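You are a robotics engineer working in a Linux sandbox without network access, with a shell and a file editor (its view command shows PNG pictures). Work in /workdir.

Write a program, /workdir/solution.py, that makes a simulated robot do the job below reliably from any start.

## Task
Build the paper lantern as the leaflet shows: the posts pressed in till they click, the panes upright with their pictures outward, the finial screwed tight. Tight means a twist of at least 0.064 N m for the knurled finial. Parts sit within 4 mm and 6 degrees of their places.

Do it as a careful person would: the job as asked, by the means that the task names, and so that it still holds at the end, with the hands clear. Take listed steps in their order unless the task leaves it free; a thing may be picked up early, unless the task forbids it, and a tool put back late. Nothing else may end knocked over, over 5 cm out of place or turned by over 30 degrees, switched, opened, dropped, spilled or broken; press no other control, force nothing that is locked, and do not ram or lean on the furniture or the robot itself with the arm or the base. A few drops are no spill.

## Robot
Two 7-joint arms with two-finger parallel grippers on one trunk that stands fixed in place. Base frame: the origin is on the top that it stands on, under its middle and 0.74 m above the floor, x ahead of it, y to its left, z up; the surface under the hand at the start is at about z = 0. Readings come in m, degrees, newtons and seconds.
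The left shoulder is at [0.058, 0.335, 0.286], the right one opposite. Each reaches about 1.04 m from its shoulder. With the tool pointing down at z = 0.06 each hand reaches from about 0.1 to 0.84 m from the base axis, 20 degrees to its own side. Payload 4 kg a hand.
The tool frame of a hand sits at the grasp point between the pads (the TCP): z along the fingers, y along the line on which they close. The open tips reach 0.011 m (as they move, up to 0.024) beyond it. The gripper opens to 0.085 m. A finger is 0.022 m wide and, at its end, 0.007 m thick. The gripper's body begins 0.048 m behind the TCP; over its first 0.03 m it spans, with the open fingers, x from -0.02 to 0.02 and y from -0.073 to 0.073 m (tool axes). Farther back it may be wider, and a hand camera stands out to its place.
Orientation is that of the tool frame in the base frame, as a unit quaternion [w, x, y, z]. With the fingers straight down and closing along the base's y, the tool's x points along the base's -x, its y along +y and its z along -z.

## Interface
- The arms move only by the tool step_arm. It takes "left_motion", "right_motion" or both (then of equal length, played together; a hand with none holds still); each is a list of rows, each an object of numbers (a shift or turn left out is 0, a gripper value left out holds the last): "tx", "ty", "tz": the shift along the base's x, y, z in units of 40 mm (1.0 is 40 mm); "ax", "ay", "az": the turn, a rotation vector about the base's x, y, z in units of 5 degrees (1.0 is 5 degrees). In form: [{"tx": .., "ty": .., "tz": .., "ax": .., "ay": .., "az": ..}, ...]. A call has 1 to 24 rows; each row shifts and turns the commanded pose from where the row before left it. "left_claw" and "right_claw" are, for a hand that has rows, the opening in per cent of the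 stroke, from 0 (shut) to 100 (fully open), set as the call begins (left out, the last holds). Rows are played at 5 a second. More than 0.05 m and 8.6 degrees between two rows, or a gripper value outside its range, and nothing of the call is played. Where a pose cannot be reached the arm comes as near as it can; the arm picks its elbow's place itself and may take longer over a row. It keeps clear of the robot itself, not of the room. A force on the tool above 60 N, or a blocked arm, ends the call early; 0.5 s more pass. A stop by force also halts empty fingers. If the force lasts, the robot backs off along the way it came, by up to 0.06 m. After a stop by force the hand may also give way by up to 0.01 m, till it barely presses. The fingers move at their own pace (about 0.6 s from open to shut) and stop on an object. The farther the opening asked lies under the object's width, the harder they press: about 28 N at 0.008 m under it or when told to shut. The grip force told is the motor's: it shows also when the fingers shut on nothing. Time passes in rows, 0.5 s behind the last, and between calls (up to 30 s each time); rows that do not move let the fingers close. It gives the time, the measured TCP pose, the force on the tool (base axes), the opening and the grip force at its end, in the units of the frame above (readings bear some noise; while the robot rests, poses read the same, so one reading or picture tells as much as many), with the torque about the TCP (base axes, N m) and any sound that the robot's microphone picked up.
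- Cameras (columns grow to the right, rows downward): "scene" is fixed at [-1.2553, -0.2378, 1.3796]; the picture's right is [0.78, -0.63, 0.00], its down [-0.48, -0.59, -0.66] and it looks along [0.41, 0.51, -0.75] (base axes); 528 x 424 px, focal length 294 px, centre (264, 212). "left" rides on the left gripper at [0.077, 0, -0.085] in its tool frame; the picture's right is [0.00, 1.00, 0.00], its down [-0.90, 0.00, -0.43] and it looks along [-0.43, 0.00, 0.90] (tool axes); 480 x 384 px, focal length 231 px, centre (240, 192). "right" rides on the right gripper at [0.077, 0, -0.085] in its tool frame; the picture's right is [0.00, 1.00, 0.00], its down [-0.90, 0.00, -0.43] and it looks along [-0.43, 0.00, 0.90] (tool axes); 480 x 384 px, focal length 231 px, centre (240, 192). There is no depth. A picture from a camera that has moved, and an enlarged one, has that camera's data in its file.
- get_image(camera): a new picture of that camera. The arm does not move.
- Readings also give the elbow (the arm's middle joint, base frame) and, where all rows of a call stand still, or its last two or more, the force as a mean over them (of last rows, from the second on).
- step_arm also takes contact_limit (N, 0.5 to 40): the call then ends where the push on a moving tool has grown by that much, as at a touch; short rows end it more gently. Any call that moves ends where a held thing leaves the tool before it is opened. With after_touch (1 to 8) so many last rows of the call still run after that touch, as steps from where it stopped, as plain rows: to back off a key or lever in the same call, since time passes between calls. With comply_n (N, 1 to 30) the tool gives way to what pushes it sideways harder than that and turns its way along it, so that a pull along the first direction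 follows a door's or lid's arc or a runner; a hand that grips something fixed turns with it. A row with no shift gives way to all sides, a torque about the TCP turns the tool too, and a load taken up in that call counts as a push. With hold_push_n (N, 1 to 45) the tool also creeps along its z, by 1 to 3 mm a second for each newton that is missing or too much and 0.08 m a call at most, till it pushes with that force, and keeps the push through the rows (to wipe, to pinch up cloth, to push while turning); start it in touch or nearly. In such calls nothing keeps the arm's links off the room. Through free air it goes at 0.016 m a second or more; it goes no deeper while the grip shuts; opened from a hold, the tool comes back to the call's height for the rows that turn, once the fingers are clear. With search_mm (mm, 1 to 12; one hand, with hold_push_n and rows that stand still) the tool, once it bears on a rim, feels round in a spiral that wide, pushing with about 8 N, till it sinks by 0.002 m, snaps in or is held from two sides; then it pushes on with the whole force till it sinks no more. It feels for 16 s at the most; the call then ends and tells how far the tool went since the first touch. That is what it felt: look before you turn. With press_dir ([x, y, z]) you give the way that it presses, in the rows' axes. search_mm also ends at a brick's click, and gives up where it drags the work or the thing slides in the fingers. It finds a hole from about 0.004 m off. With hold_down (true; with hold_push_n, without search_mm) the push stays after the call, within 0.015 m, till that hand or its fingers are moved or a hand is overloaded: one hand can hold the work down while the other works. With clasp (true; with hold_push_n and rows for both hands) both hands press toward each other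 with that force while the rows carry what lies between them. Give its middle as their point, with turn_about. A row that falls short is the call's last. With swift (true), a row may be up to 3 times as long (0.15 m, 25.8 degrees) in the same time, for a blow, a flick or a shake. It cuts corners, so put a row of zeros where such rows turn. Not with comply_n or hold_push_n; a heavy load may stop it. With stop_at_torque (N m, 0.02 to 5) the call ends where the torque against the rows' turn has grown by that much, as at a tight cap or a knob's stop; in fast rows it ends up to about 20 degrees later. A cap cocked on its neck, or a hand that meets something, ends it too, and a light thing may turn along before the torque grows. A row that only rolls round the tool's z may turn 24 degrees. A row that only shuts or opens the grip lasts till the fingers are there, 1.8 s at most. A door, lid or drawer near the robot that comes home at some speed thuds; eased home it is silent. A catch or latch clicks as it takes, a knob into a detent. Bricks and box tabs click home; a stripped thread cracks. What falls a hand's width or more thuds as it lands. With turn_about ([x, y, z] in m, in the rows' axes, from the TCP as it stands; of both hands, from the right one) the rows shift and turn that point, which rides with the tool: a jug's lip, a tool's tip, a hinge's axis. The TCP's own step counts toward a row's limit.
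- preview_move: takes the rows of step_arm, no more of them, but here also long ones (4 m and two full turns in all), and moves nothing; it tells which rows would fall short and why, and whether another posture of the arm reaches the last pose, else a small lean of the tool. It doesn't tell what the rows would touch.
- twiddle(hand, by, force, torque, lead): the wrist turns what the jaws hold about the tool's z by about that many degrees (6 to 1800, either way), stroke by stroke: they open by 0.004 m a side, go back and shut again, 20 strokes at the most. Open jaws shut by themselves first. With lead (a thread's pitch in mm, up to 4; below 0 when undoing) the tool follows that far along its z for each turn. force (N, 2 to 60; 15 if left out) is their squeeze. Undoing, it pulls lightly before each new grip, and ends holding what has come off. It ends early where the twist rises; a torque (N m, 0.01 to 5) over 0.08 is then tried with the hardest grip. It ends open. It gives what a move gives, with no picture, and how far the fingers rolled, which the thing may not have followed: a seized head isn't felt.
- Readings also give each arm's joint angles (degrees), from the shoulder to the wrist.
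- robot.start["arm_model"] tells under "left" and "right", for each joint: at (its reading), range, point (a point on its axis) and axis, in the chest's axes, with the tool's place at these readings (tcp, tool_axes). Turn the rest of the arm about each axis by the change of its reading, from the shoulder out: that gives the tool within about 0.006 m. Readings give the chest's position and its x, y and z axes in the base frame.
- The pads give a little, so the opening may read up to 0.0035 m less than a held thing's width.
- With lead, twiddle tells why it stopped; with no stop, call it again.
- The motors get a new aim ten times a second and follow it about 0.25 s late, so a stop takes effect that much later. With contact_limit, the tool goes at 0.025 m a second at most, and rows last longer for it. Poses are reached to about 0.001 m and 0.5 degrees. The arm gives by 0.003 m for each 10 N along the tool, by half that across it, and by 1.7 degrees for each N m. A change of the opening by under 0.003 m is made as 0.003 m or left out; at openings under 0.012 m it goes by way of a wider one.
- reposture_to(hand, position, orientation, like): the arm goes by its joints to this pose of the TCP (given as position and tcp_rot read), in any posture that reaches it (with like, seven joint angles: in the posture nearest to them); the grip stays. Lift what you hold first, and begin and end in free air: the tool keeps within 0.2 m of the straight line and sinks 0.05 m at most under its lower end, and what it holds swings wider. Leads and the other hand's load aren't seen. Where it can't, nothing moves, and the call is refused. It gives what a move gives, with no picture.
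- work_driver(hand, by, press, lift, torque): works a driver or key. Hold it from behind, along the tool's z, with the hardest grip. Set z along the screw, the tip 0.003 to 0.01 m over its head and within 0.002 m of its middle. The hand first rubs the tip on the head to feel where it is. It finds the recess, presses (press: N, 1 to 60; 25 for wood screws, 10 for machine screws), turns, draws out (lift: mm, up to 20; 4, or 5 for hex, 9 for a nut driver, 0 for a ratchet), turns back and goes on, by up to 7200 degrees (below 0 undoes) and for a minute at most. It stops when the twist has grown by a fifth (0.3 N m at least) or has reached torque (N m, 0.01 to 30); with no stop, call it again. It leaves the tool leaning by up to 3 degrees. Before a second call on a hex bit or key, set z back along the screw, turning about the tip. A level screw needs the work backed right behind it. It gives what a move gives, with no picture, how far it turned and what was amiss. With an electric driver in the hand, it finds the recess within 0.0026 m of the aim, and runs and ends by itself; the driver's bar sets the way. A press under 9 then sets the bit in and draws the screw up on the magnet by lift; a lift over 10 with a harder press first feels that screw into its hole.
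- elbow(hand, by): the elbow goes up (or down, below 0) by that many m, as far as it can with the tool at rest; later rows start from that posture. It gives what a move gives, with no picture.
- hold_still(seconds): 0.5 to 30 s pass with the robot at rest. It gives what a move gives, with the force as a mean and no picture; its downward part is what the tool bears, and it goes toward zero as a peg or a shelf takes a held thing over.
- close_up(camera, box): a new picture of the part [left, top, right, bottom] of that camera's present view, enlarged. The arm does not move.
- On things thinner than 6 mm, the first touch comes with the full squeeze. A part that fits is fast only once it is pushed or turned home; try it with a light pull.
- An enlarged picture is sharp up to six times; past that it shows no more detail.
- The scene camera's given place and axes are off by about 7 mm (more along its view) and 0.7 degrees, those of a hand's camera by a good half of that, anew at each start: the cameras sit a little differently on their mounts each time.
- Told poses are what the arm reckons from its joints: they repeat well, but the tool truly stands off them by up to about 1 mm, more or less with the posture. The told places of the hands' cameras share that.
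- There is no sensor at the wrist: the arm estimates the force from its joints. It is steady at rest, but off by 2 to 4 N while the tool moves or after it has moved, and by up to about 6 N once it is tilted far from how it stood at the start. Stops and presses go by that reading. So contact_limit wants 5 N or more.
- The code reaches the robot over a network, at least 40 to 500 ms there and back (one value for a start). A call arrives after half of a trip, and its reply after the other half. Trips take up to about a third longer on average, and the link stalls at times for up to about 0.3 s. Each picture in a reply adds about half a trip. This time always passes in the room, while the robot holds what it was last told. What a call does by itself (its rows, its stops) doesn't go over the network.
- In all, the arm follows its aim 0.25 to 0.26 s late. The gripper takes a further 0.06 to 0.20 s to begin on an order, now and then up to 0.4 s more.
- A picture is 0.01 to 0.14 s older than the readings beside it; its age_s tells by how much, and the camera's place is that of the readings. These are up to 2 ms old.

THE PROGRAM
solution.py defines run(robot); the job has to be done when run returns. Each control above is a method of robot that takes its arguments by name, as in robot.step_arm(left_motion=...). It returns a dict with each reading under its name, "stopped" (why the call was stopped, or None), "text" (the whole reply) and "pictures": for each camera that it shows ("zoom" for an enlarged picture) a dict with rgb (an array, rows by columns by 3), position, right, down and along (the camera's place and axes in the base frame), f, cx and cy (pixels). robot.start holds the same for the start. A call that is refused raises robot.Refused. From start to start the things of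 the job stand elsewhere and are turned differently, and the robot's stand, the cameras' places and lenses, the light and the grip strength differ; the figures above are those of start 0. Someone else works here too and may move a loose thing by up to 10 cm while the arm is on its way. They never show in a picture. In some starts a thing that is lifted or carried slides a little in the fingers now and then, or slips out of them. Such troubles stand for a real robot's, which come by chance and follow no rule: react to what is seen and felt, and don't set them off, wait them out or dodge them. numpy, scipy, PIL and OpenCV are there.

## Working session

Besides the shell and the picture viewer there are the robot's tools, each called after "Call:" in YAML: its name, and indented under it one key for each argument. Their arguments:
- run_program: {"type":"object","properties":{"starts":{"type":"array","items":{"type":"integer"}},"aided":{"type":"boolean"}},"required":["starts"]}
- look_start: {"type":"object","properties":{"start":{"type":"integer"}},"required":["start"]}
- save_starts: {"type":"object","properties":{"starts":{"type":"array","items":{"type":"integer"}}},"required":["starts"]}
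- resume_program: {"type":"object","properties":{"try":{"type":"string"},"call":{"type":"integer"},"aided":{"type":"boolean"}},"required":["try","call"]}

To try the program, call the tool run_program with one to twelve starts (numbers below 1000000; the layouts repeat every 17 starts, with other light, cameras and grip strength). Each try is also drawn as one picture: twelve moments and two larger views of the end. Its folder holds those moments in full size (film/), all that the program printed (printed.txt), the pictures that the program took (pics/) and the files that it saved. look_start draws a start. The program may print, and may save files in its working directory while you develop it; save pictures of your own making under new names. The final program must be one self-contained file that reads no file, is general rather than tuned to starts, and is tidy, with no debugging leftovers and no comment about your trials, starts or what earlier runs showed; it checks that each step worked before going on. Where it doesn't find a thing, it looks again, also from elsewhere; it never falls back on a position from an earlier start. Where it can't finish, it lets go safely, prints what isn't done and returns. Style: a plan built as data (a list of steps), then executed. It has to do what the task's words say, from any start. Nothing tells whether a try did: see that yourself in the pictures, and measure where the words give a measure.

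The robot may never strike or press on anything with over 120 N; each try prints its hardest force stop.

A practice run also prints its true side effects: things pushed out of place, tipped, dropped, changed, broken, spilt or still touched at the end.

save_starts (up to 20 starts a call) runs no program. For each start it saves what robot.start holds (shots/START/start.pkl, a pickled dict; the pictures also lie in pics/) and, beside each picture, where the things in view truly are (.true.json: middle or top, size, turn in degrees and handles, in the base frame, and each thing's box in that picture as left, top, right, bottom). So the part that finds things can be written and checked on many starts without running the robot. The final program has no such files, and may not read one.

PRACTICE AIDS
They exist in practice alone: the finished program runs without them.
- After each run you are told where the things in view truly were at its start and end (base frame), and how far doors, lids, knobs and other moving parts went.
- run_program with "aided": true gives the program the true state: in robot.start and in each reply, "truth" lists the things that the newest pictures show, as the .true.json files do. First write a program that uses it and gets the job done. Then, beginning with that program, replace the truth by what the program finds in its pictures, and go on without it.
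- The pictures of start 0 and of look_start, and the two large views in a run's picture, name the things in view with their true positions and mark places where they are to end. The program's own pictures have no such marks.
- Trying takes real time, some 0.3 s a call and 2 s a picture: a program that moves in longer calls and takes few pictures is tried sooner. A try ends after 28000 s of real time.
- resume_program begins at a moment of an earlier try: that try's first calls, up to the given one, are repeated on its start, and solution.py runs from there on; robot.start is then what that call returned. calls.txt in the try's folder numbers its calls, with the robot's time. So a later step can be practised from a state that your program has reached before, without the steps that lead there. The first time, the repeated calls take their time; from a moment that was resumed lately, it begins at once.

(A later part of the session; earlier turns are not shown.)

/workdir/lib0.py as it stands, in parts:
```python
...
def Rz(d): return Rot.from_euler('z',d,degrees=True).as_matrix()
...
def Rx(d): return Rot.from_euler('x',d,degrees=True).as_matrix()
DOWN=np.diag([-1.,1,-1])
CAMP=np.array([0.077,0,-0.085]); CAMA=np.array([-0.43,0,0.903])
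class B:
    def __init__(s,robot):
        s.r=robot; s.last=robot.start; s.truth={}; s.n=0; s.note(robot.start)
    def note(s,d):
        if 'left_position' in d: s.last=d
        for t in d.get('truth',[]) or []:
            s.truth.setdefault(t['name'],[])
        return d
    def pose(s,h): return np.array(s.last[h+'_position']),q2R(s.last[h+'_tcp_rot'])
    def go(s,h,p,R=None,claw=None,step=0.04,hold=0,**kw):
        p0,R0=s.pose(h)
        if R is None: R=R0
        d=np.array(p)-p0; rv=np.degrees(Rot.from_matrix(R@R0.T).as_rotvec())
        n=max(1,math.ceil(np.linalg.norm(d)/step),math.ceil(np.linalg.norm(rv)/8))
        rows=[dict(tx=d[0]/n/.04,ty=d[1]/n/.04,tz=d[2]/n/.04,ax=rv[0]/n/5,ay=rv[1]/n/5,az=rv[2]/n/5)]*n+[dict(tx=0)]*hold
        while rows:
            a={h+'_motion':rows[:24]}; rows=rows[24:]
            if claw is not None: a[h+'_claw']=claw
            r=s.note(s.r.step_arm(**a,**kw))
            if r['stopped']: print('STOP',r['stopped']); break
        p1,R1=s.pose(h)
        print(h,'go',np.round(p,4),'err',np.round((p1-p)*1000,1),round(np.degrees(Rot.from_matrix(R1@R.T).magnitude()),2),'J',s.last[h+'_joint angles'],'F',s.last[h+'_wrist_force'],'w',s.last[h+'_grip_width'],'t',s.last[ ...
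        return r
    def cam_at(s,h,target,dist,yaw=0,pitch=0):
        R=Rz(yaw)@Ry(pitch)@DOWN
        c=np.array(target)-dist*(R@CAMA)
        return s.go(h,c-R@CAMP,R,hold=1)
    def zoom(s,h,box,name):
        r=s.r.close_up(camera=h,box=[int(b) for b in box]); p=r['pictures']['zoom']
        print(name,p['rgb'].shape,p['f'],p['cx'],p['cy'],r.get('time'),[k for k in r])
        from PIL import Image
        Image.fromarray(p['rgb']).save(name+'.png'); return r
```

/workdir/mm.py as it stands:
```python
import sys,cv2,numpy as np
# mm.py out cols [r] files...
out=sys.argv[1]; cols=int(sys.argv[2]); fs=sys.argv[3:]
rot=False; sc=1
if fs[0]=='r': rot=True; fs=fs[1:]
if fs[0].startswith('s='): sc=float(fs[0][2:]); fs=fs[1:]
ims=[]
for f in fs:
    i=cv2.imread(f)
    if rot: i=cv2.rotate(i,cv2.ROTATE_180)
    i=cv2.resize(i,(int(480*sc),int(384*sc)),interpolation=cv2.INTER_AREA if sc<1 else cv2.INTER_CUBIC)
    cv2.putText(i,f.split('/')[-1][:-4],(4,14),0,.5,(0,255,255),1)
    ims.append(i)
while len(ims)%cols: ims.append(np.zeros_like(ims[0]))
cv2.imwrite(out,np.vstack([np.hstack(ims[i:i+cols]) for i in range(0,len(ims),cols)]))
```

View /workdir/my/a.png

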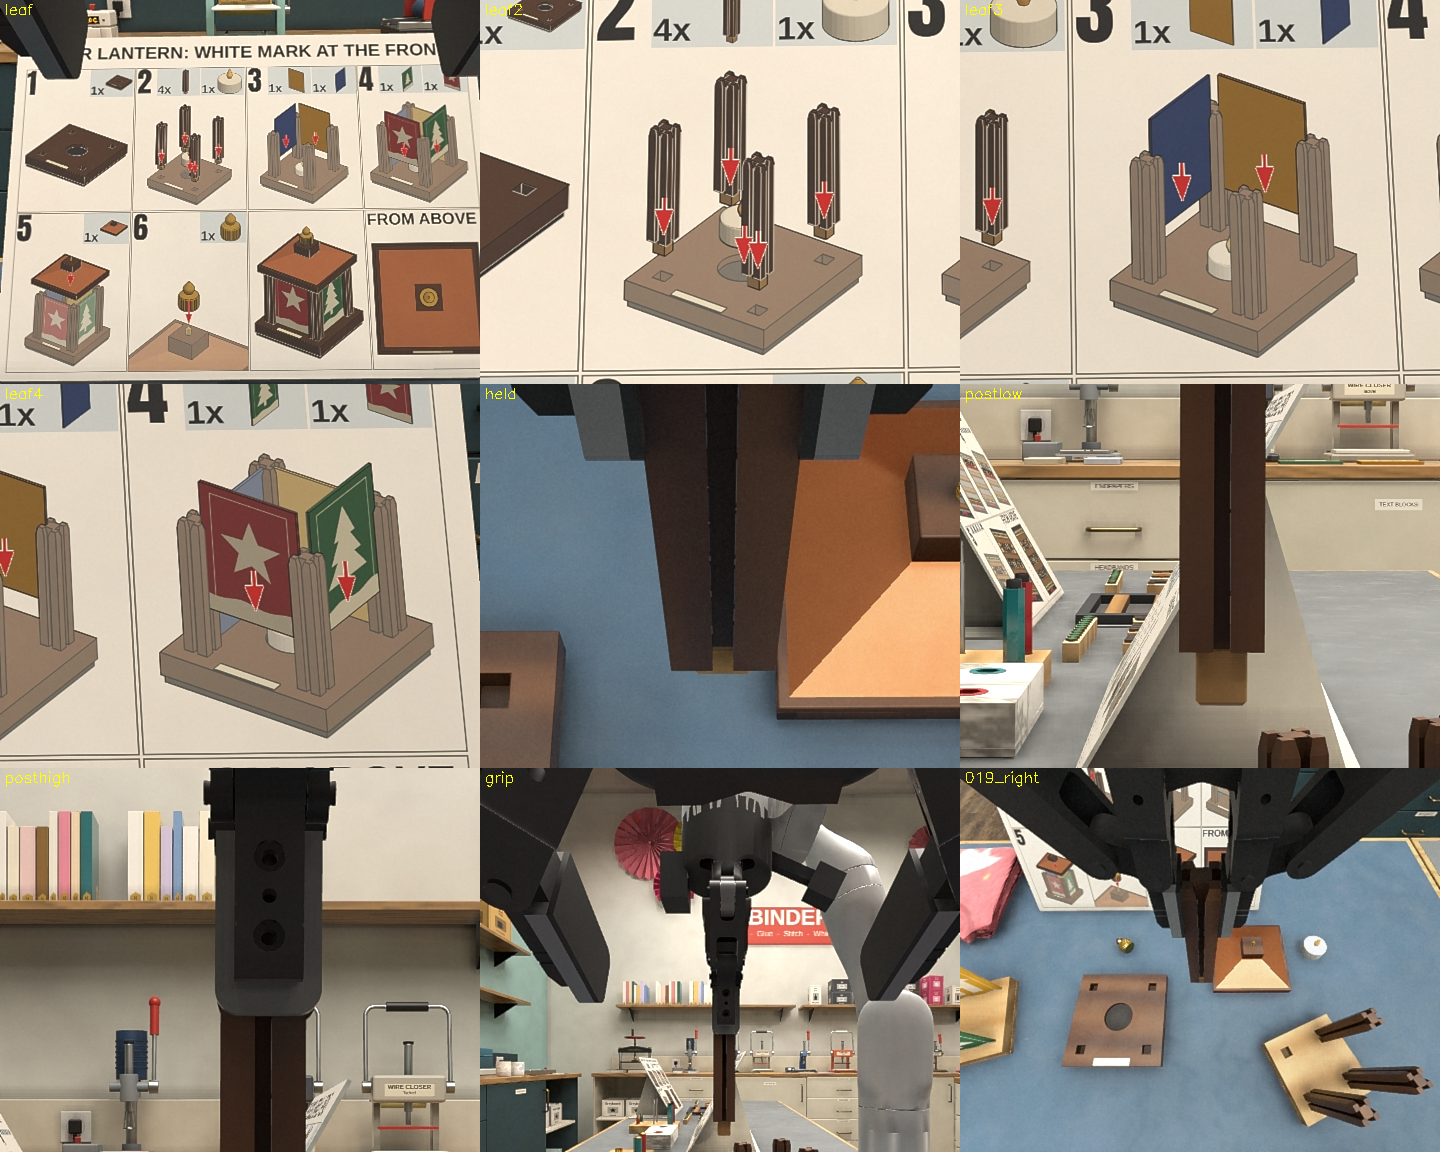

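```bash
cd /workdir; cat >> lib0.py <<'E'
def zoom_at(b,h,P,half,name):
    p,R=b.pose(h); c=p+R@CAMP
    ax=np.array([[0,1,0],[-0.903,0,-0.43],[-0.43,0,0.903]])@R.T
    v=ax@(np.array(P)-c); u=240+231.3*v[0]/v[2]; w=192+231.3*v[1]/v[2]
    hw=min(240,max(40,half/v[2]*231.3)); hh=hw*.8
    u=min(max(u,hw),480-hw); w=min(max(w,hh),384-hh)
    return b.zoom(h,[u-hw,w-hh,u+hw,w+hh],name)
E
sed -i "s/        print(name,p\['rgb'\].shape.*/        pickle.dump((p,s.last,r.get('truth')),open(name+'.pkl','wb'))/" lib0.py
cat lib0.py > solution.py; cat >> solution.py <<'E'
def run(robot):
    b=B(robot)
    b.go('left',[0.30,0.15,0.33],DOWN)
    b.go('right',[0.405,-0.2,0.15],DOWN,claw=70)
    b.go('right',[0.405,-0.2,0.053],DOWN,step=0.02,hold=1)
    b.go('right',[0.405,-0.2,0.053],DOWN,claw=0,hold=4)
    robot.get_image(camera='right')
    b.go('right',[0.405,-0.2,0.2],DOWN,step=0.02,hold=1)
    b.go('right',[0.35,-0.2,0.36],DOWN,step=0.03,hold=1)
    b.cam_at('left',[0.35,-0.2,0.40],0.42,-90,-64.5)
    zoom_at(b,'left',[0.35,-0.2,0.42],0.16,'gripA')
    zoom_at(b,'left',[0.35,-0.2,0.34],0.075,'roofside')
    b.go('right',[0.35,-0.2,0.36],Rz(90)@DOWN,step=0.03,hold=1)
    zoom_at(b,'left',[0.35,-0.2,0.42],0.16,'gripB')
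    b.go('right',[0.35,-0.2,0.36],Rz(-60)@DOWN,step=0.03,hold=1)
    b.go('right',[0.35,-0.2,0.36],Rz(-90)@DOWN,step=0.03,hold=1)
    zoom_at(b,'left',[0.35,-0.2,0.42],0.16,'gripC')
    b.go('right',[0.35,-0.2,0.36],DOWN,step=0.03,hold=1)
    b.go('right',[0.35,-0.2,0.36],Rx(50)@DOWN,step=0.03,hold=1)
    zoom_at(b,'left',[0.35,-0.17,0.33],0.08,'roofunder')
    b.go('right',[0.35,-0.2,0.36],DOWN,step=0.03,hold=1)
    b.go('right',[0.405,-0.2,0.2],DOWN,step=0.02,hold=1)
    b.go('right',[0.405,-0.2,0.054],DOWN,step=0.02,hold=1)
    b.go('right',[0.405,-0.2,0.054],DOWN,claw=70,hold=3)
    b.go('right',[0.405,-0.2,0.2],DOWN)
    # pane
    b.go('right',[0.35,-0.2,0.36],DOWN,claw=100)
    zoom_at(b,'left',[0.35,-0.2,0.42],0.16,'gripD')
    b.go('right',[0.35,-0.2,0.36],Rz(90)@DOWN,claw=100)
    zoom_at(b,'left',[0.35,-0.2,0.42],0.16,'gripE')
    b.go('right',[0.35,-0.2,0.36],Rz(90)@DOWN,claw=45,hold=3)
    zoom_at(b,'left',[0.35,-0.2,0.42],0.16,'gripF')
    b.go('right',[0.35,-0.2,0.36],Rz(90)@DOWN,claw=0,hold=3)
    zoom_at(b,'left',[0.35,-0.2,0.42],0.16,'gripG')
E
```

```text
(no output)
```

Call:
run_program:
  starts: [2]
  aided: true

```text
start 2: the program ran to its end; ended at 54 s after 31 calls; force stops 0; side effects: none; picture: runs/005_start2/film.png
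truly, at the start (base frame, m): battery tea light middle [0.421, -0.313, 0.019], turned 31.0 degrees; star pane middle [0.301, 0.34, 0.058], turned -75.0 degrees; tree pane middle [0.26, 0.208, 0.058], turned -75.0 degrees; moon pane middle [0.23, 0.32, 0.058], turned -75.0 degrees; house pane middle [0.337, 0.229, 0.058], turned -75.0 degrees; lantern roof middle [0.405, -0.2, 0.029], turned -90.0 degrees; grooved post middle [0.196, -0.26, 0.069], turned -67.0 degrees; grooved post middle [0.251, -0.236, 0.069], turned -67.0 degrees; grooved post middle [0.22, -0.315, 0.069], turned -67.0 degrees; grooved post middle [0.275, -0.291, 0.069], turned -67.0 degrees; knurled finial middle [0.43, 0.017, 0.012], turned 55.0 degrees; leaflet middle [0.604, -0.02, 0.133], turned -90.0 degrees; post rack middle [0.236, -0.275, 0.011], turned -67.0 degrees; lantern base middle [0.3, 0.0, 0.013], turned -90.0 degrees; folded pink t-shirt middle [0.539, 0.335, 0.031], turned 91.0 degrees; folded pink t-shirt middle [0.54, 0.344, 0.01], turned 89.0 degrees
truly, at the end (base frame, m): battery tea light middle [0.421, -0.313, 0.019], turned 31.0 degrees; star pane middle [0.301, 0.34, 0.058], turned -75.0 degrees; tree pane middle [0.26, 0.208, 0.058], turned -75.0 degrees; moon pane middle [0.23, 0.32, 0.058], turned -75.0 degrees; house pane middle [0.337, 0.229, 0.058], turned -75.0 degrees; lantern roof middle [0.404, -0.2, 0.029], turned -90.0 degrees; grooved post middle [0.196, -0.26, 0.069], turned -67.0 degrees; grooved post middle [0.251, -0.236, 0.069], turned -67.0 degrees; grooved post middle [0.22, -0.315, 0.069], turned -67.0 degrees; grooved post middle [0.275, -0.291, 0.069], turned -67.0 degrees; knurled finial middle [0.43, 0.017, 0.012], turned 55.0 degrees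; post rack middle [0.236, -0.275, 0.011], turned -67.0 degrees; lantern base middle [0.3, 0.0, 0.013], turned -90.0 degrees; leaflet middle [0.604, -0.02, 0.133], turned -90.0 degrees
J [-20.3, 52.4, -63.9, 119.0, 63.0, 53.0, 99.5] F [1.5, 1.1, -0.9] w 0.032 t 7.3 []
right go [ 0.405 -0.2    0.2  ] err [-0.5  0.2  0.7] 0.41 J [-29.7, 40.6, -81.4, 108.1, 43.0, 71.2, 114.0] F [2.2, 2.3, -2.2] w 0.032 t 10.1 []
right go [ 0.35 -0.2   0.36] err [-0.3  0.6 -0.5] 0.28 J [-42.9, 28.1, -101.0, 94.6, 27.7, 91.2, 121.2] F [0.7, 1.4, -2.0] w 0.032 t 12.2 []
left go [0.35   0.1102 0.4332] err [-0.5  0.1  0.2] 0.41 J [139.0, -83.8, 30.4, 115.3, 54.1, 72.6, 175.3] F [2.7, -1.4, -2.5] w 0.0852 t 16.5 []
right go [ 0.35 -0.2   0.36] err [ 0.   0.9 -0.1] 0.38 J [-21.9, 56.9, -127.4, 94.6, 48.5, 117.4, 175.2] F [1.2, -0.2, -1.9] w 0.032 t 20.5 []
right go [ 0.35 -0.2   0.36] err [0.1 1.1 0.3] 0.36 J [-47.2, 18.0, -91.7, 94.4, 18.0, 86.2, 73.9] F [1.9, 1.4, -0.4] w 0.032 t 25.6 []
right go [ 0.35 -0.2   0.36] err [ 0.1 -0.3  0.1] 0.11 J [-46.9, 11.0, -82.3, 94.4, 10.9, 84.3, 53.6] F [1.8, 0.9, -1.9] w 0.032 t 27.2 []
right go [ 0.35 -0.2   0.36] err [ 0.6 -0.7  0. ] 0.32 J [-40.0, 33.6, -105.4, 94.2, 32.1, 95.0, 114.6] F [0.7, 1.7, -1.4] w 0.032 t 30.9 []
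right go [ 0.35 -0.2   0.36] err [-0.8  0.1  1.1] 0.33 J [-65.4, 68.8, -125.2, 112.3, 30.7, 67.2, 120.0] F [1.8, 2.6, -2.4] w 0.032 t 33.2 []
right go [ 0.35 -0.2   0.36] err [ 0.  -0.5 -1.6] 0.54 J [-40.1, 34.2, -106.0, 94.6, 32.5, 94.9, 114.4] F [0.9, -0.2, -1.8] w 0.032 t 35.9 []
right go [ 0.405 -0.2    0.2  ] err [ 0.5  1.  -0.7] 0.58 J [-30.0, 45.5, -86.9, 108.4, 47.9, 75.2, 108.7] F [-0.5, 1.3, -0.3] w 0.032 t 38.7 []
right go [ 0.405 -0.2    0.054] err [-0.2  0.   2.8] 0.0 J [-22.5, 56.8, -70.5, 118.8, 66.4, 59.4, 96.0] F [1.1, 0.8, 6.2] w 0.032 t 41.2 []
right go [ 0.405 -0.2    0.054] err [-0.1 -0.1 -2.3] 0.46 J [-22.2, 57.5, -69.9, 118.5, 66.7, 59.4, 96.1] F [-0.1, 0.1, -0.2] w 0.0592 t 42.7 []
right go [ 0.405 -0.2    0.2  ] err [-0.4 -0.3  0.4] 0.16 J [-30.7, 45.1, -86.8, 108.4, 47.2, 74.8, 109.5] F [2.1, 1.0, -1.9] w 0.0592 t 44.2 []
right go [ 0.35 -0.2   0.36] err [-0.4  1.1 -0.3] 0.43 J [-41.0, 32.6, -105.3, 94.8, 31.6, 93.7, 115.6] F [0.4, 1.0, -2.0] w 0.0852 t 45.9 []
right go [ 0.35 -0.2   0.36] err [ 0.3 -0.4 -0.5] 0.6 J [-22.4, 56.3, -126.9, 94.9, 48.4, 116.9, 175.2] F [2.1, 0.0, -0.5] w 0.0852 t 49.4 []
right go [ 0.35 -0.2   0.36] err [ 0.1  0.1 -0.1] 0.34 J [-22.2, 56.5, -126.9, 94.7, 48.3, 117.2, 175.9] F [1.2, 0.1, -1.0] w 0.0388 t 51.3 []
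right go [ 0.35 -0.2   0.36] err [ 0.1  0.1 -0.1] 0.27 J [-22.3, 56.4, -126.8, 94.7, 48.3, 117.0, 175.5] F [2.4, 1.7, -0.2] w 0.0 t 53.2 []
```

```bash
cd /workdir/runs/005_start2; head -8 printed.txt | cut -c1-170; python3 ../../mm.py ../../my/a.png 3 r gripA.png gripB.png gripC.png gripE.png gripF.png gripG.png roofside.png roofunder.png $(ls pics/*_right.png | tail -1)
```

```text
left go [0.3  0.15 0.33] err [-0.1  0.   0.1] 0.38 J [11.1, -0.6, -25.1, 102.8, -0.1, 77.5, 143.7] F [1.0, -1.0, 0.3] w 0.0852 t 2.0 []
right go [ 0.405 -0.2    0.15 ] err [-1.  -0.1  0.1] 0.11 J [-27.0, 44.0, -76.0, 113.2, 48.6, 64.1, 109.7] F [2.1, -1.1, 0.8] w 0.06 t 3.7 []
right go [ 0.405 -0.2    0.053] err [-0.2  0.3  0. ] 0.11 J [-20.1, 52.5, -63.9, 119.0, 63.0, 53.0, 99.2] F [3.3, -1.1, 1.1] w 0.06 t 5.6 []
right go [ 0.405 -0.2    0.053] err [ 0.8 -0.6  0.1] 0.16 J [-20.3, 52.4, -63.9, 119.0, 63.0, 53.0, 99.5] F [1.5, 1.1, -0.9] w 0.032 t 7.3 []
right go [ 0.405 -0.2    0.2  ] err [-0.5  0.2  0.7] 0.41 J [-29.7, 40.6, -81.4, 108.1, 43.0, 71.2, 114.0] F [2.2, 2.3, -2.2] w 0.032 t 10.1 []
right go [ 0.35 -0.2   0.36] err [-0.3  0.6 -0.5] 0.28 J [-42.9, 28.1, -101.0, 94.6, 27.7, 91.2, 121.2] F [0.7, 1.4, -2.0] w 0.032 t 12.2 []
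left go [0.35   0.1102 0.4332] err [-0.5  0.1  0.2] 0.41 J [139.0, -83.8, 30.4, 115.3, 54.1, 72.6, 175.3] F [2.7, -1.4, -2.5] w 0.0852 t 16.5 []
right go [ 0.35 -0.2   0.36] err [ 0.   0.9 -0.1] 0.38 J [-21.9, 56.9, -127.4, 94.6, 48.5, 117.4, 175.2] F [1.2, -0.2, -1.9] w 0.032 t 20.5 []
```

View /workdir/my/a.png

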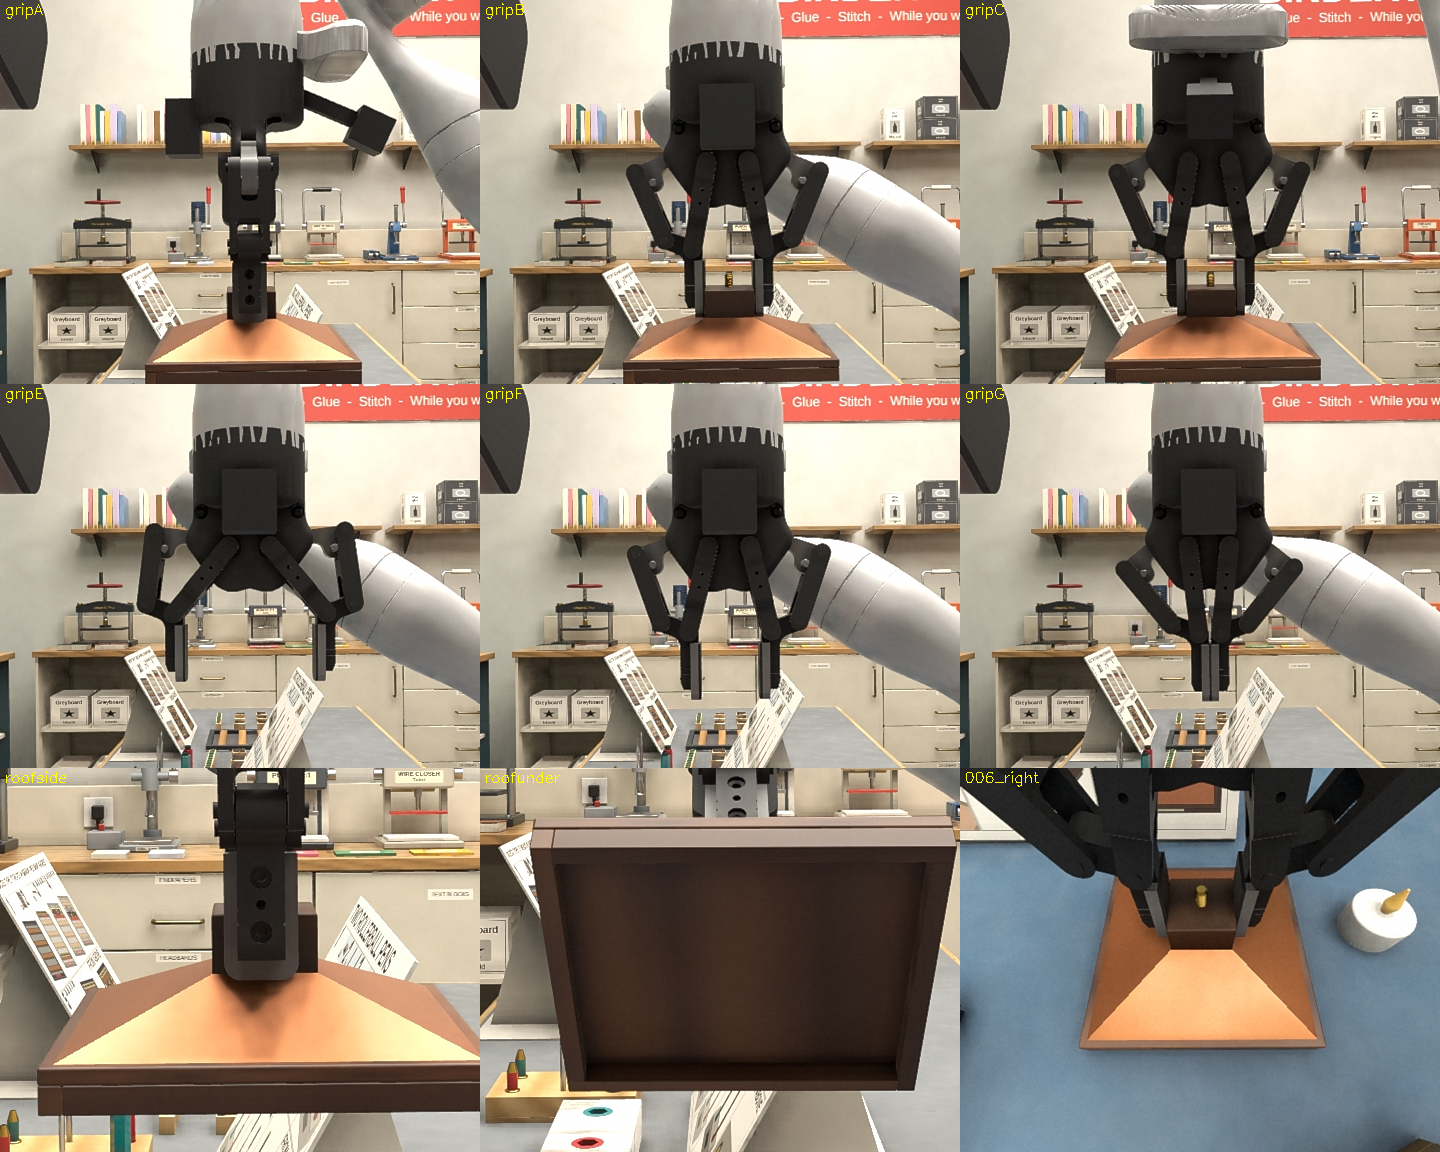

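```bash
cd /workdir; python3 - <<'E'
import cv2,numpy as np,pickle
im=cv2.imread('runs/003_start2/base.png'); im=cv2.rotate(im,cv2.ROTATE_180)
src=np.float32([[114,5.5],[394.5,3],[411,292.5],[103,293.5]])
# refine corners through edge lines
g=cv2.GaussianBlur((im[:,:,2].astype(np.float32)-im[:,:,0]),(0,0),.7)
S=8; dst=np.float32([[4,4],[136,4],[136,136],[4,136]])*S
H=cv2.getPerspectiveTransform(src-.5,dst)
o=cv2.warpPerspective(im,H,(140*S,140*S),flags=cv2.INTER_CUBIC).astype(np.float32)
def edges(prof,thr):
    d=np.abs(np.gradient(cv2.GaussianBlur(prof.reshape(-1,1,3),(0,0),1.5).reshape(-1,3),axis=0)).sum(1)
    return [round(i/S-70,2) for i in range(1,len(d)-1) if d[i]>d[i-1] and d[i]>=d[i+1] and d[i]>thr]
for y in(-45,0,45,60): print('row',y,edges(o[(70+y)*S-8:(70+y)*S+8].mean(0),3))
for x in(-45,0,45): print('col',x,edges(o[:,(70+x)*S-8:(70+x)*S+8].mean(1),3))
# gripper geometry
def back(name,pts,depth_y):
    p,last,_=pickle.load(open(f'runs/005_start2/{name}.pkl','rb'))
    t=np.array(last['right_position'])
    for (u,v),dy in zip(pts,depth_y):
        u=480-u; v=384-v
        d=p['along']+p['right']*(u-p['cx'])/p['f']+p['down']*(v-p['cy'])/p['f']
        s=(t[1]+dy-p['position'][1])/d[1]
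        print(name,np.round((p['position']+s*d-t)*1000,1))
back('gripA',[(165,99),(165,155),(191,80),(303,80),(396,120),(378,156),(344,137),(368,40),(300,80),(226,262),(226,320),(268,320),(218,160),(222,220),(200,130)],[.016,.016,0,0,.013,.013,.013,.04,.04,.02,.02,.02,.05,.03,0])
back('gripB',[(219,84),(275,150)],[.05,.05])
back('gripC',[(226,95),(273,138),(168,25),(328,45)],[.09,.09,.07,.07])
back('gripE',[(137,220),(142,140),(165,285),(176,297),(188,297),(312,297),(363,220),(250,207),(190,80),(305,80),(186,155),(165,240)],[.01]*12)
back('gripF',[(145,165),(160,245),(201,300),(211,315),(222,315),(279,315),(351,170),(201,262)],[.01]*12)
back('gripG',[(155,185),(210,250),(230,300),(242,317),(259,317),(342,185),(230,262)],[.01]*12)
back('roofside',[(38,348),(38,318),(38,302),(213,143),(316,143),(213,204)],[.062,.062,.062,.016,.016,.016])
back('gripB',[(248,272),(252,287),(226,290),(275,317)],[0,0,.016,.016])
E
```

```text
row -45 [-66.38, -65.75, -52.0, -51.25, -50.25, -49.62, -48.88, -39.0, -38.0, 38.75, 48.0, 49.88, 50.88, 65.62]
row 0 [-65.88, -21.38, -20.38, -19.5, 16.25, 19.25, 20.25, 21.25, 65.38, 66.0]
row 45 [-66.12, -65.5, -51.75, -51.0, -50.12, -48.75, -39.88, -38.88, 38.0, 38.75, 39.5, 43.75, 45.5, 48.12, 50.25, 51.12, 51.88, 65.5, 66.0]
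row 60 [-66.25, -65.75, -25.25, -24.38, 24.38, 25.25, 65.5, 66.0]
col -45 [-68.5, -67.88, -65.88, -51.75, -51.0, -46.25, -45.5, -38.62, 38.12, 39.0, 39.75, 50.38, 51.25, 52.12, 65.25, 65.88, 66.5]
col 0 [-68.12, -67.38, -66.0, -21.0, -20.25, -18.5, 17.5, 19.75, 20.62, 21.5, 55.25, 56.0, 65.12, 66.0, 66.5]
col 45 [-67.62, -67.0, -65.75, -52.0, -50.88, -49.75, -46.25, -38.62, -38.0, 39.0, 39.62, 50.5, 51.38, 52.12, 65.12, 65.75, 66.38]
gripA [ 46.3  16.  118.2]
gripA [46.6 16.  82.4]
gripA [ 30.8   0.  133.9]
gripA [-43.8   0.  133.5]
gripA [-102.4   13.   104.4]
gripA [-90.6  13.   81.3]
gripA [-68.7  13.   93.7]
gripA [-79.   40.  148.5]
gripA [-37.9  40.  124.6]
gripA [ 7.8 20.  13.8]
gripA [  8.  20. -23.]
gripA [-18.6  20.  -23.1]
gripA [11.5 50.  75.7]
gripA [ 9.9 30.  40.5]
gripA [ 25.    0.  100.5]
gripB [ 10.7  50.  119.6]
gripB [-21.9  50.   80.7]
gripC [  6.4  90.  105.5]
gripC [-18.2  90.   82.7]
gripC [ 39.   70.  148.8]
gripC [-50.3  70.  137.1]
gripE [66.7 10.  40.5]
gripE [63.1 10.  92.9]
gripE [48.7 10.  -2.1]
gripE [ 41.5  10.  -10. ]
gripE [ 33.7  10.  -10.1]
gripE [-47.6  10.  -10.6]
gripE [-81.3  10.   39.7]
gripE [-7.3 10.  48.6]
gripE [ 31.5  10.  132. ]
gripE [-43.8  10.  131.5]
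gripE [34.4 10.  82.9]
gripE [48.5 10.  27.3]
gripF [61.4 10.  76. ]
gripF [51.9 10.  23.6]
gripF [ 25.3  10.  -12.5]
gripF [ 18.8  10.  -22.3]
gripF [ 11.6  10.  -22.4]
gripF [-25.6  10.  -22.6]
gripF [-73.3  10.   72. ]
gripF [25.2 10.  12.4]
gripG [55.  10.  62.9]
gripG [19.3 10.  20.2]
gripG [  6.4  10.  -12.6]
gripG [ -1.4  10.  -23.8]
gripG [-12.5  10.  -23.8]
gripG [-67.3  10.   62.2]
gripG [ 6.3 10.  12.3]
roofside [ 53.1  62.  -53.7]
roofside [ 53.1  62.  -45.7]
roofside [ 53.1  62.  -41.5]
roofside [ 7.2 16.  -4.6]
roofside [-23.7  16.   -4.8]
roofside [  7.3  16.  -22.9]
gripB [-6.3  0.   5.1]
gripB [-8.9  0.  -4.9]
gripB [ 8.1 16.  -5. ]
gripB [-23.2  16.  -22.5]
```

```bash
cd /workdir; cat >> lib0.py <<'E'
def brief(r):
    return ' | '.join(l for l in r['text'].split('\n') if not l.startswith(('left_','right_','chest','truth')))[:600]
def show(b,h,r,tag):
    print('  ',tag,'P',r[h+'_position'],'F',r[h+'_wrist_force'],'T',r[h+'_wrist_torque'],'w',r[h+'_grip_width'],r[h+'_grasp_force'],'|',brief(r))
def tr(b,h,names):
    r=b.r.get_image(camera=h)
    for t in r['truth']:
        if any(n in t['name'] for n in names): print('   TRUE',t['name'],t['centre'],t['yaw'],t['tilt'],t['foot_top_z'])
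E
sed -i "s/^        print(h,'go'/        if VERB: print(h,'go'/; s/^class B:/VERB=False\nclass B:/" lib0.py
cat lib0.py > solution.py; cat >> solution.py <<'E'
def run(robot):
    b=B(robot)
    b.go('left',[0.35,0.25,0.33],DOWN)
    print(robot.preview_move(right_motion=[dict(tx=-5,ty=0,tz=0),dict(tz=-4),dict(tx=-3)])['text'])
    print(robot.preview_move(right_motion=[dict(az=30),dict(tz=-2)]))
    c=np.array([0.2356,-0.2754,0]); h='right'
    offs=[(0,0),(0.001,0),(0,0.002),(0.002,0.002)]
    for k,((i,j),(u,v)) in enumerate(zip([(1,1),(1,-1),(-1,1),(-1,-1)],[(1,1),(1,-1),(-1,1),(-1,-1)])):
        R=Rz(23)@DOWN; p=c+Rz(23)@np.array([i*.03,j*.03,0])
        if k>=2: h='left'; R=Rz(113)@DOWN; b.go('right',[0.3,-0.6,0.35],DOWN)
        b.go(h,p+[0,0,0.28],R,claw=45)
        b.go(h,p+[0,0,0.125],R,step=0.02,hold=1)
        r=b.go(h,p+[0,0,0.125],R,claw=0,hold=4); show(b,h,r,'grip')
        b.go(h,p+[0,0,0.27],R,step=0.03,hold=1)
        q=np.array([0.3+u*.045+offs[k][0],v*.045+offs[k][1],0])
        R=DOWN if k<2 else Rz(90)@DOWN
        b.go(h,q+[0,0,0.27],R,step=0.03)
        r=b.go(h,q+[0,0,0.146],R,step=0.02,hold=2); show(b,h,r,'hover')
        tr(b,h,['post','base'])
        r=b.go(h,q+[0,0,0.127],R,step=0.002,contact_limit=6); show(b,h,r,'down')
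        if r[h+'_position'][2]>0.138:
            r=b.note(robot.step_arm(**{h+'_motion':[dict(tx=0)]*4},hold_push_n=12,search_mm=3)); show(b,h,r,'search')
        for f in (10,20,30,40):
            r=b.note(robot.step_arm(**{h+'_motion':[dict(tx=0)]*6},hold_push_n=f)); show(b,h,r,'push%d'%f)
            if 'click' in r['text']: break
        p,R=b.pose(h)
        r=b.go(h,p,R,claw=45,hold=3); show(b,h,r,'open')
        b.go(h,q+[0,0,0.28],R,step=0.03,hold=1)
        tr(b,h,['post','base'])
E
```

```text
(no output)
```

Call:
run_program:
  starts: [2]
  aided: true

```text
start 2: the program ran to its end; ended at 151 s after 69 calls; force stops 0; side effects: none; picture: runs/006_start2/film.png
truly, at the start (base frame, m): battery tea light middle [0.421, -0.313, 0.019], turned 31.0 degrees; star pane middle [0.301, 0.34, 0.058], turned -75.0 degrees; tree pane middle [0.26, 0.208, 0.058], turned -75.0 degrees; moon pane middle [0.23, 0.32, 0.058], turned -75.0 degrees; house pane middle [0.337, 0.229, 0.058], turned -75.0 degrees; lantern roof middle [0.405, -0.2, 0.029], turned -90.0 degrees; grooved post middle [0.196, -0.26, 0.069], turned -67.0 degrees; grooved post middle [0.251, -0.236, 0.069], turned -67.0 degrees; grooved post middle [0.22, -0.315, 0.069], turned -67.0 degrees; grooved post middle [0.275, -0.291, 0.069], turned -67.0 degrees; knurled finial middle [0.43, 0.017, 0.012], turned 55.0 degrees; leaflet middle [0.604, -0.02, 0.133], turned -90.0 degrees; post rack middle [0.236, -0.275, 0.011], turned -67.0 degrees; lantern base middle [0.3, 0.0, 0.013], turned -90.0 degrees; folded pink t-shirt middle [0.539, 0.335, 0.031], turned 91.0 degrees; folded pink t-shirt middle [0.54, 0.344, 0.01], turned 89.0 degrees
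truly, at the end (base frame, m): battery tea light middle [0.421, -0.313, 0.019], turned 31.0 degrees; star pane middle [0.301, 0.34, 0.058], turned -75.0 degrees; tree pane middle [0.26, 0.208, 0.058], turned -75.0 degrees; moon pane middle [0.23, 0.32, 0.058], turned -75.0 degrees; house pane middle [0.337, 0.229, 0.058], turned -75.0 degrees; lantern roof middle [0.405, -0.2, 0.029], turned -90.0 degrees; grooved post middle [0.255, 0.045, 0.073], turned -90.0 degrees; grooved post middle [0.345, 0.045, 0.073], turned -90.0 degrees; grooved post middle [0.25, -0.118, 0.02], turned 91.0 degrees; grooved post middle [0.345, -0.045, 0.073], turned -90.0 degrees; knurled finial middle [0.43, 0.017, 0.012], turned 55.0 degrees; lantern base middle [0.3, 0.0, 0.013], turned -90.0 degrees; post rack middle [0.236, -0.274, 0.011], turned -67.0 degrees; teal pen cap middle [0.501, -0.674, 0.036], turned 90.0 degrees; leaflet middle [0.604, -0.02, 0.133], turned -90.0 degrees; leaflet middle [0.297, -0.885, 0.133], turned 90.0 degrees
7] T [0.01, -0.04, -0.06] w 0.018 32.8 | time: 119.1 | left joints allow a turn about the tool's z of: [210.0, -250.0]
   TRUE grooved post [0.255, 0.045, 0.073] -90.0 0 [0.014, 0.132]
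   TRUE grooved post [0.345, 0.045, 0.073] -90.0 0 [0.014, 0.132]
   TRUE grooved post [0.257, -0.042, 0.089] -90.0 0 [0.03, 0.148]
   TRUE grooved post [0.345, -0.045, 0.073] -90.0 0 [0.014, 0.132]
   TRUE lantern base [0.3, 0.0, 0.013] -90.0 0 [0.0, 0.026]
   TRUE post rack [0.236, -0.274, 0.011] -67.0 0 [0.0, 0.022]
STOP stopped in row 5 (left hand): the force on the tool changed by as much as was asked; the commanded pose now lies on the row's line, as far along as the tool got
   down P [0.2564, -0.0429, 0.1418] F [1.0, 0.3, 0.6] T [-0.09, 0.1, -0.12] w 0.018 33.1 | time: 121.1 | left joints allow a turn about the tool's z of: [210.0, -250.0] | stopped in row 5 (left hand): the force on the tool changed by as much as was asked; the commanded pose now lies on the row's line, as far along as the tool got
   search P [0.2582, -0.0445, 0.1403] F [-2.4, 1.6, 8.5] T [0.07, 0.49, -0.18] w 0.018 32.9 | time: 138.3 | left joints allow a turn about the tool's z of: [210.0, -250.0] | the left tool went since the first touch: [0.0014, -0.0011, -0.0016]
   push10 P [0.2588, -0.0451, 0.1401] F [-2.7, 1.9, 10.8] T [-0.09, 0.55, -0.09] w 0.018 32.5 | time: 140.2 | left joints allow a turn about the tool's z of: [210.0, -250.0]
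   push20 P [0.2591, -0.0478, 0.1391] F [-3.4, -0.3, 19.9] T [-0.14, 0.53, -0.11] w 0.018 33.7 | time: 142.1 | left joints allow a turn about the tool's z of: [210.0, -250.0]
   push30 P [0.2584, -0.0486, 0.1255] F [-4.3, -3.0, 21.0] T [0.01, 0.63, -0.03] w 0.018 33.4 | time: 144.0 | left joints allow a turn about the tool's z of: [210.0, -250.0]
   push40 P [0.2568, -0.0471, 0.0959] F [-5.4, -0.9, 19.5] T [-0.1, 0.34, -0.12] w 0.018 32.9 | time: 145.9 | left joints allow a turn about the tool's z of: [210.0, -250.0]
   open P [0.2566, -0.0469, 0.0959] F [0.3, 0.0, 0.0] T [0.06, 0.11, -0.09] w 0.038 0.1 | time: 148.0 | left joints allow a turn about the tool's z of: [210.0, -250.0]
   TRUE grooved post [0.255, 0.045, 0.073] -90.0 0 [0.014, 0.132]
   TRUE grooved post [0.345, 0.045, 0.073] -90.0 0 [0.014, 0.132]
   TRUE grooved post [0.25, -0.118, 0.02] 91.0 102 [-0.001, 0.042]
   TRUE grooved post [0.345, -0.045, 0.073] -90.0 0 [0.014, 0.132]
   TRUE lantern base [0.3, 0.0, 0.013] -90.0 0 [0.0, 0.026]
   TRUE post rack [0.236, -0.274, 0.011] -67.0 0 [0.0, 0.022]
```

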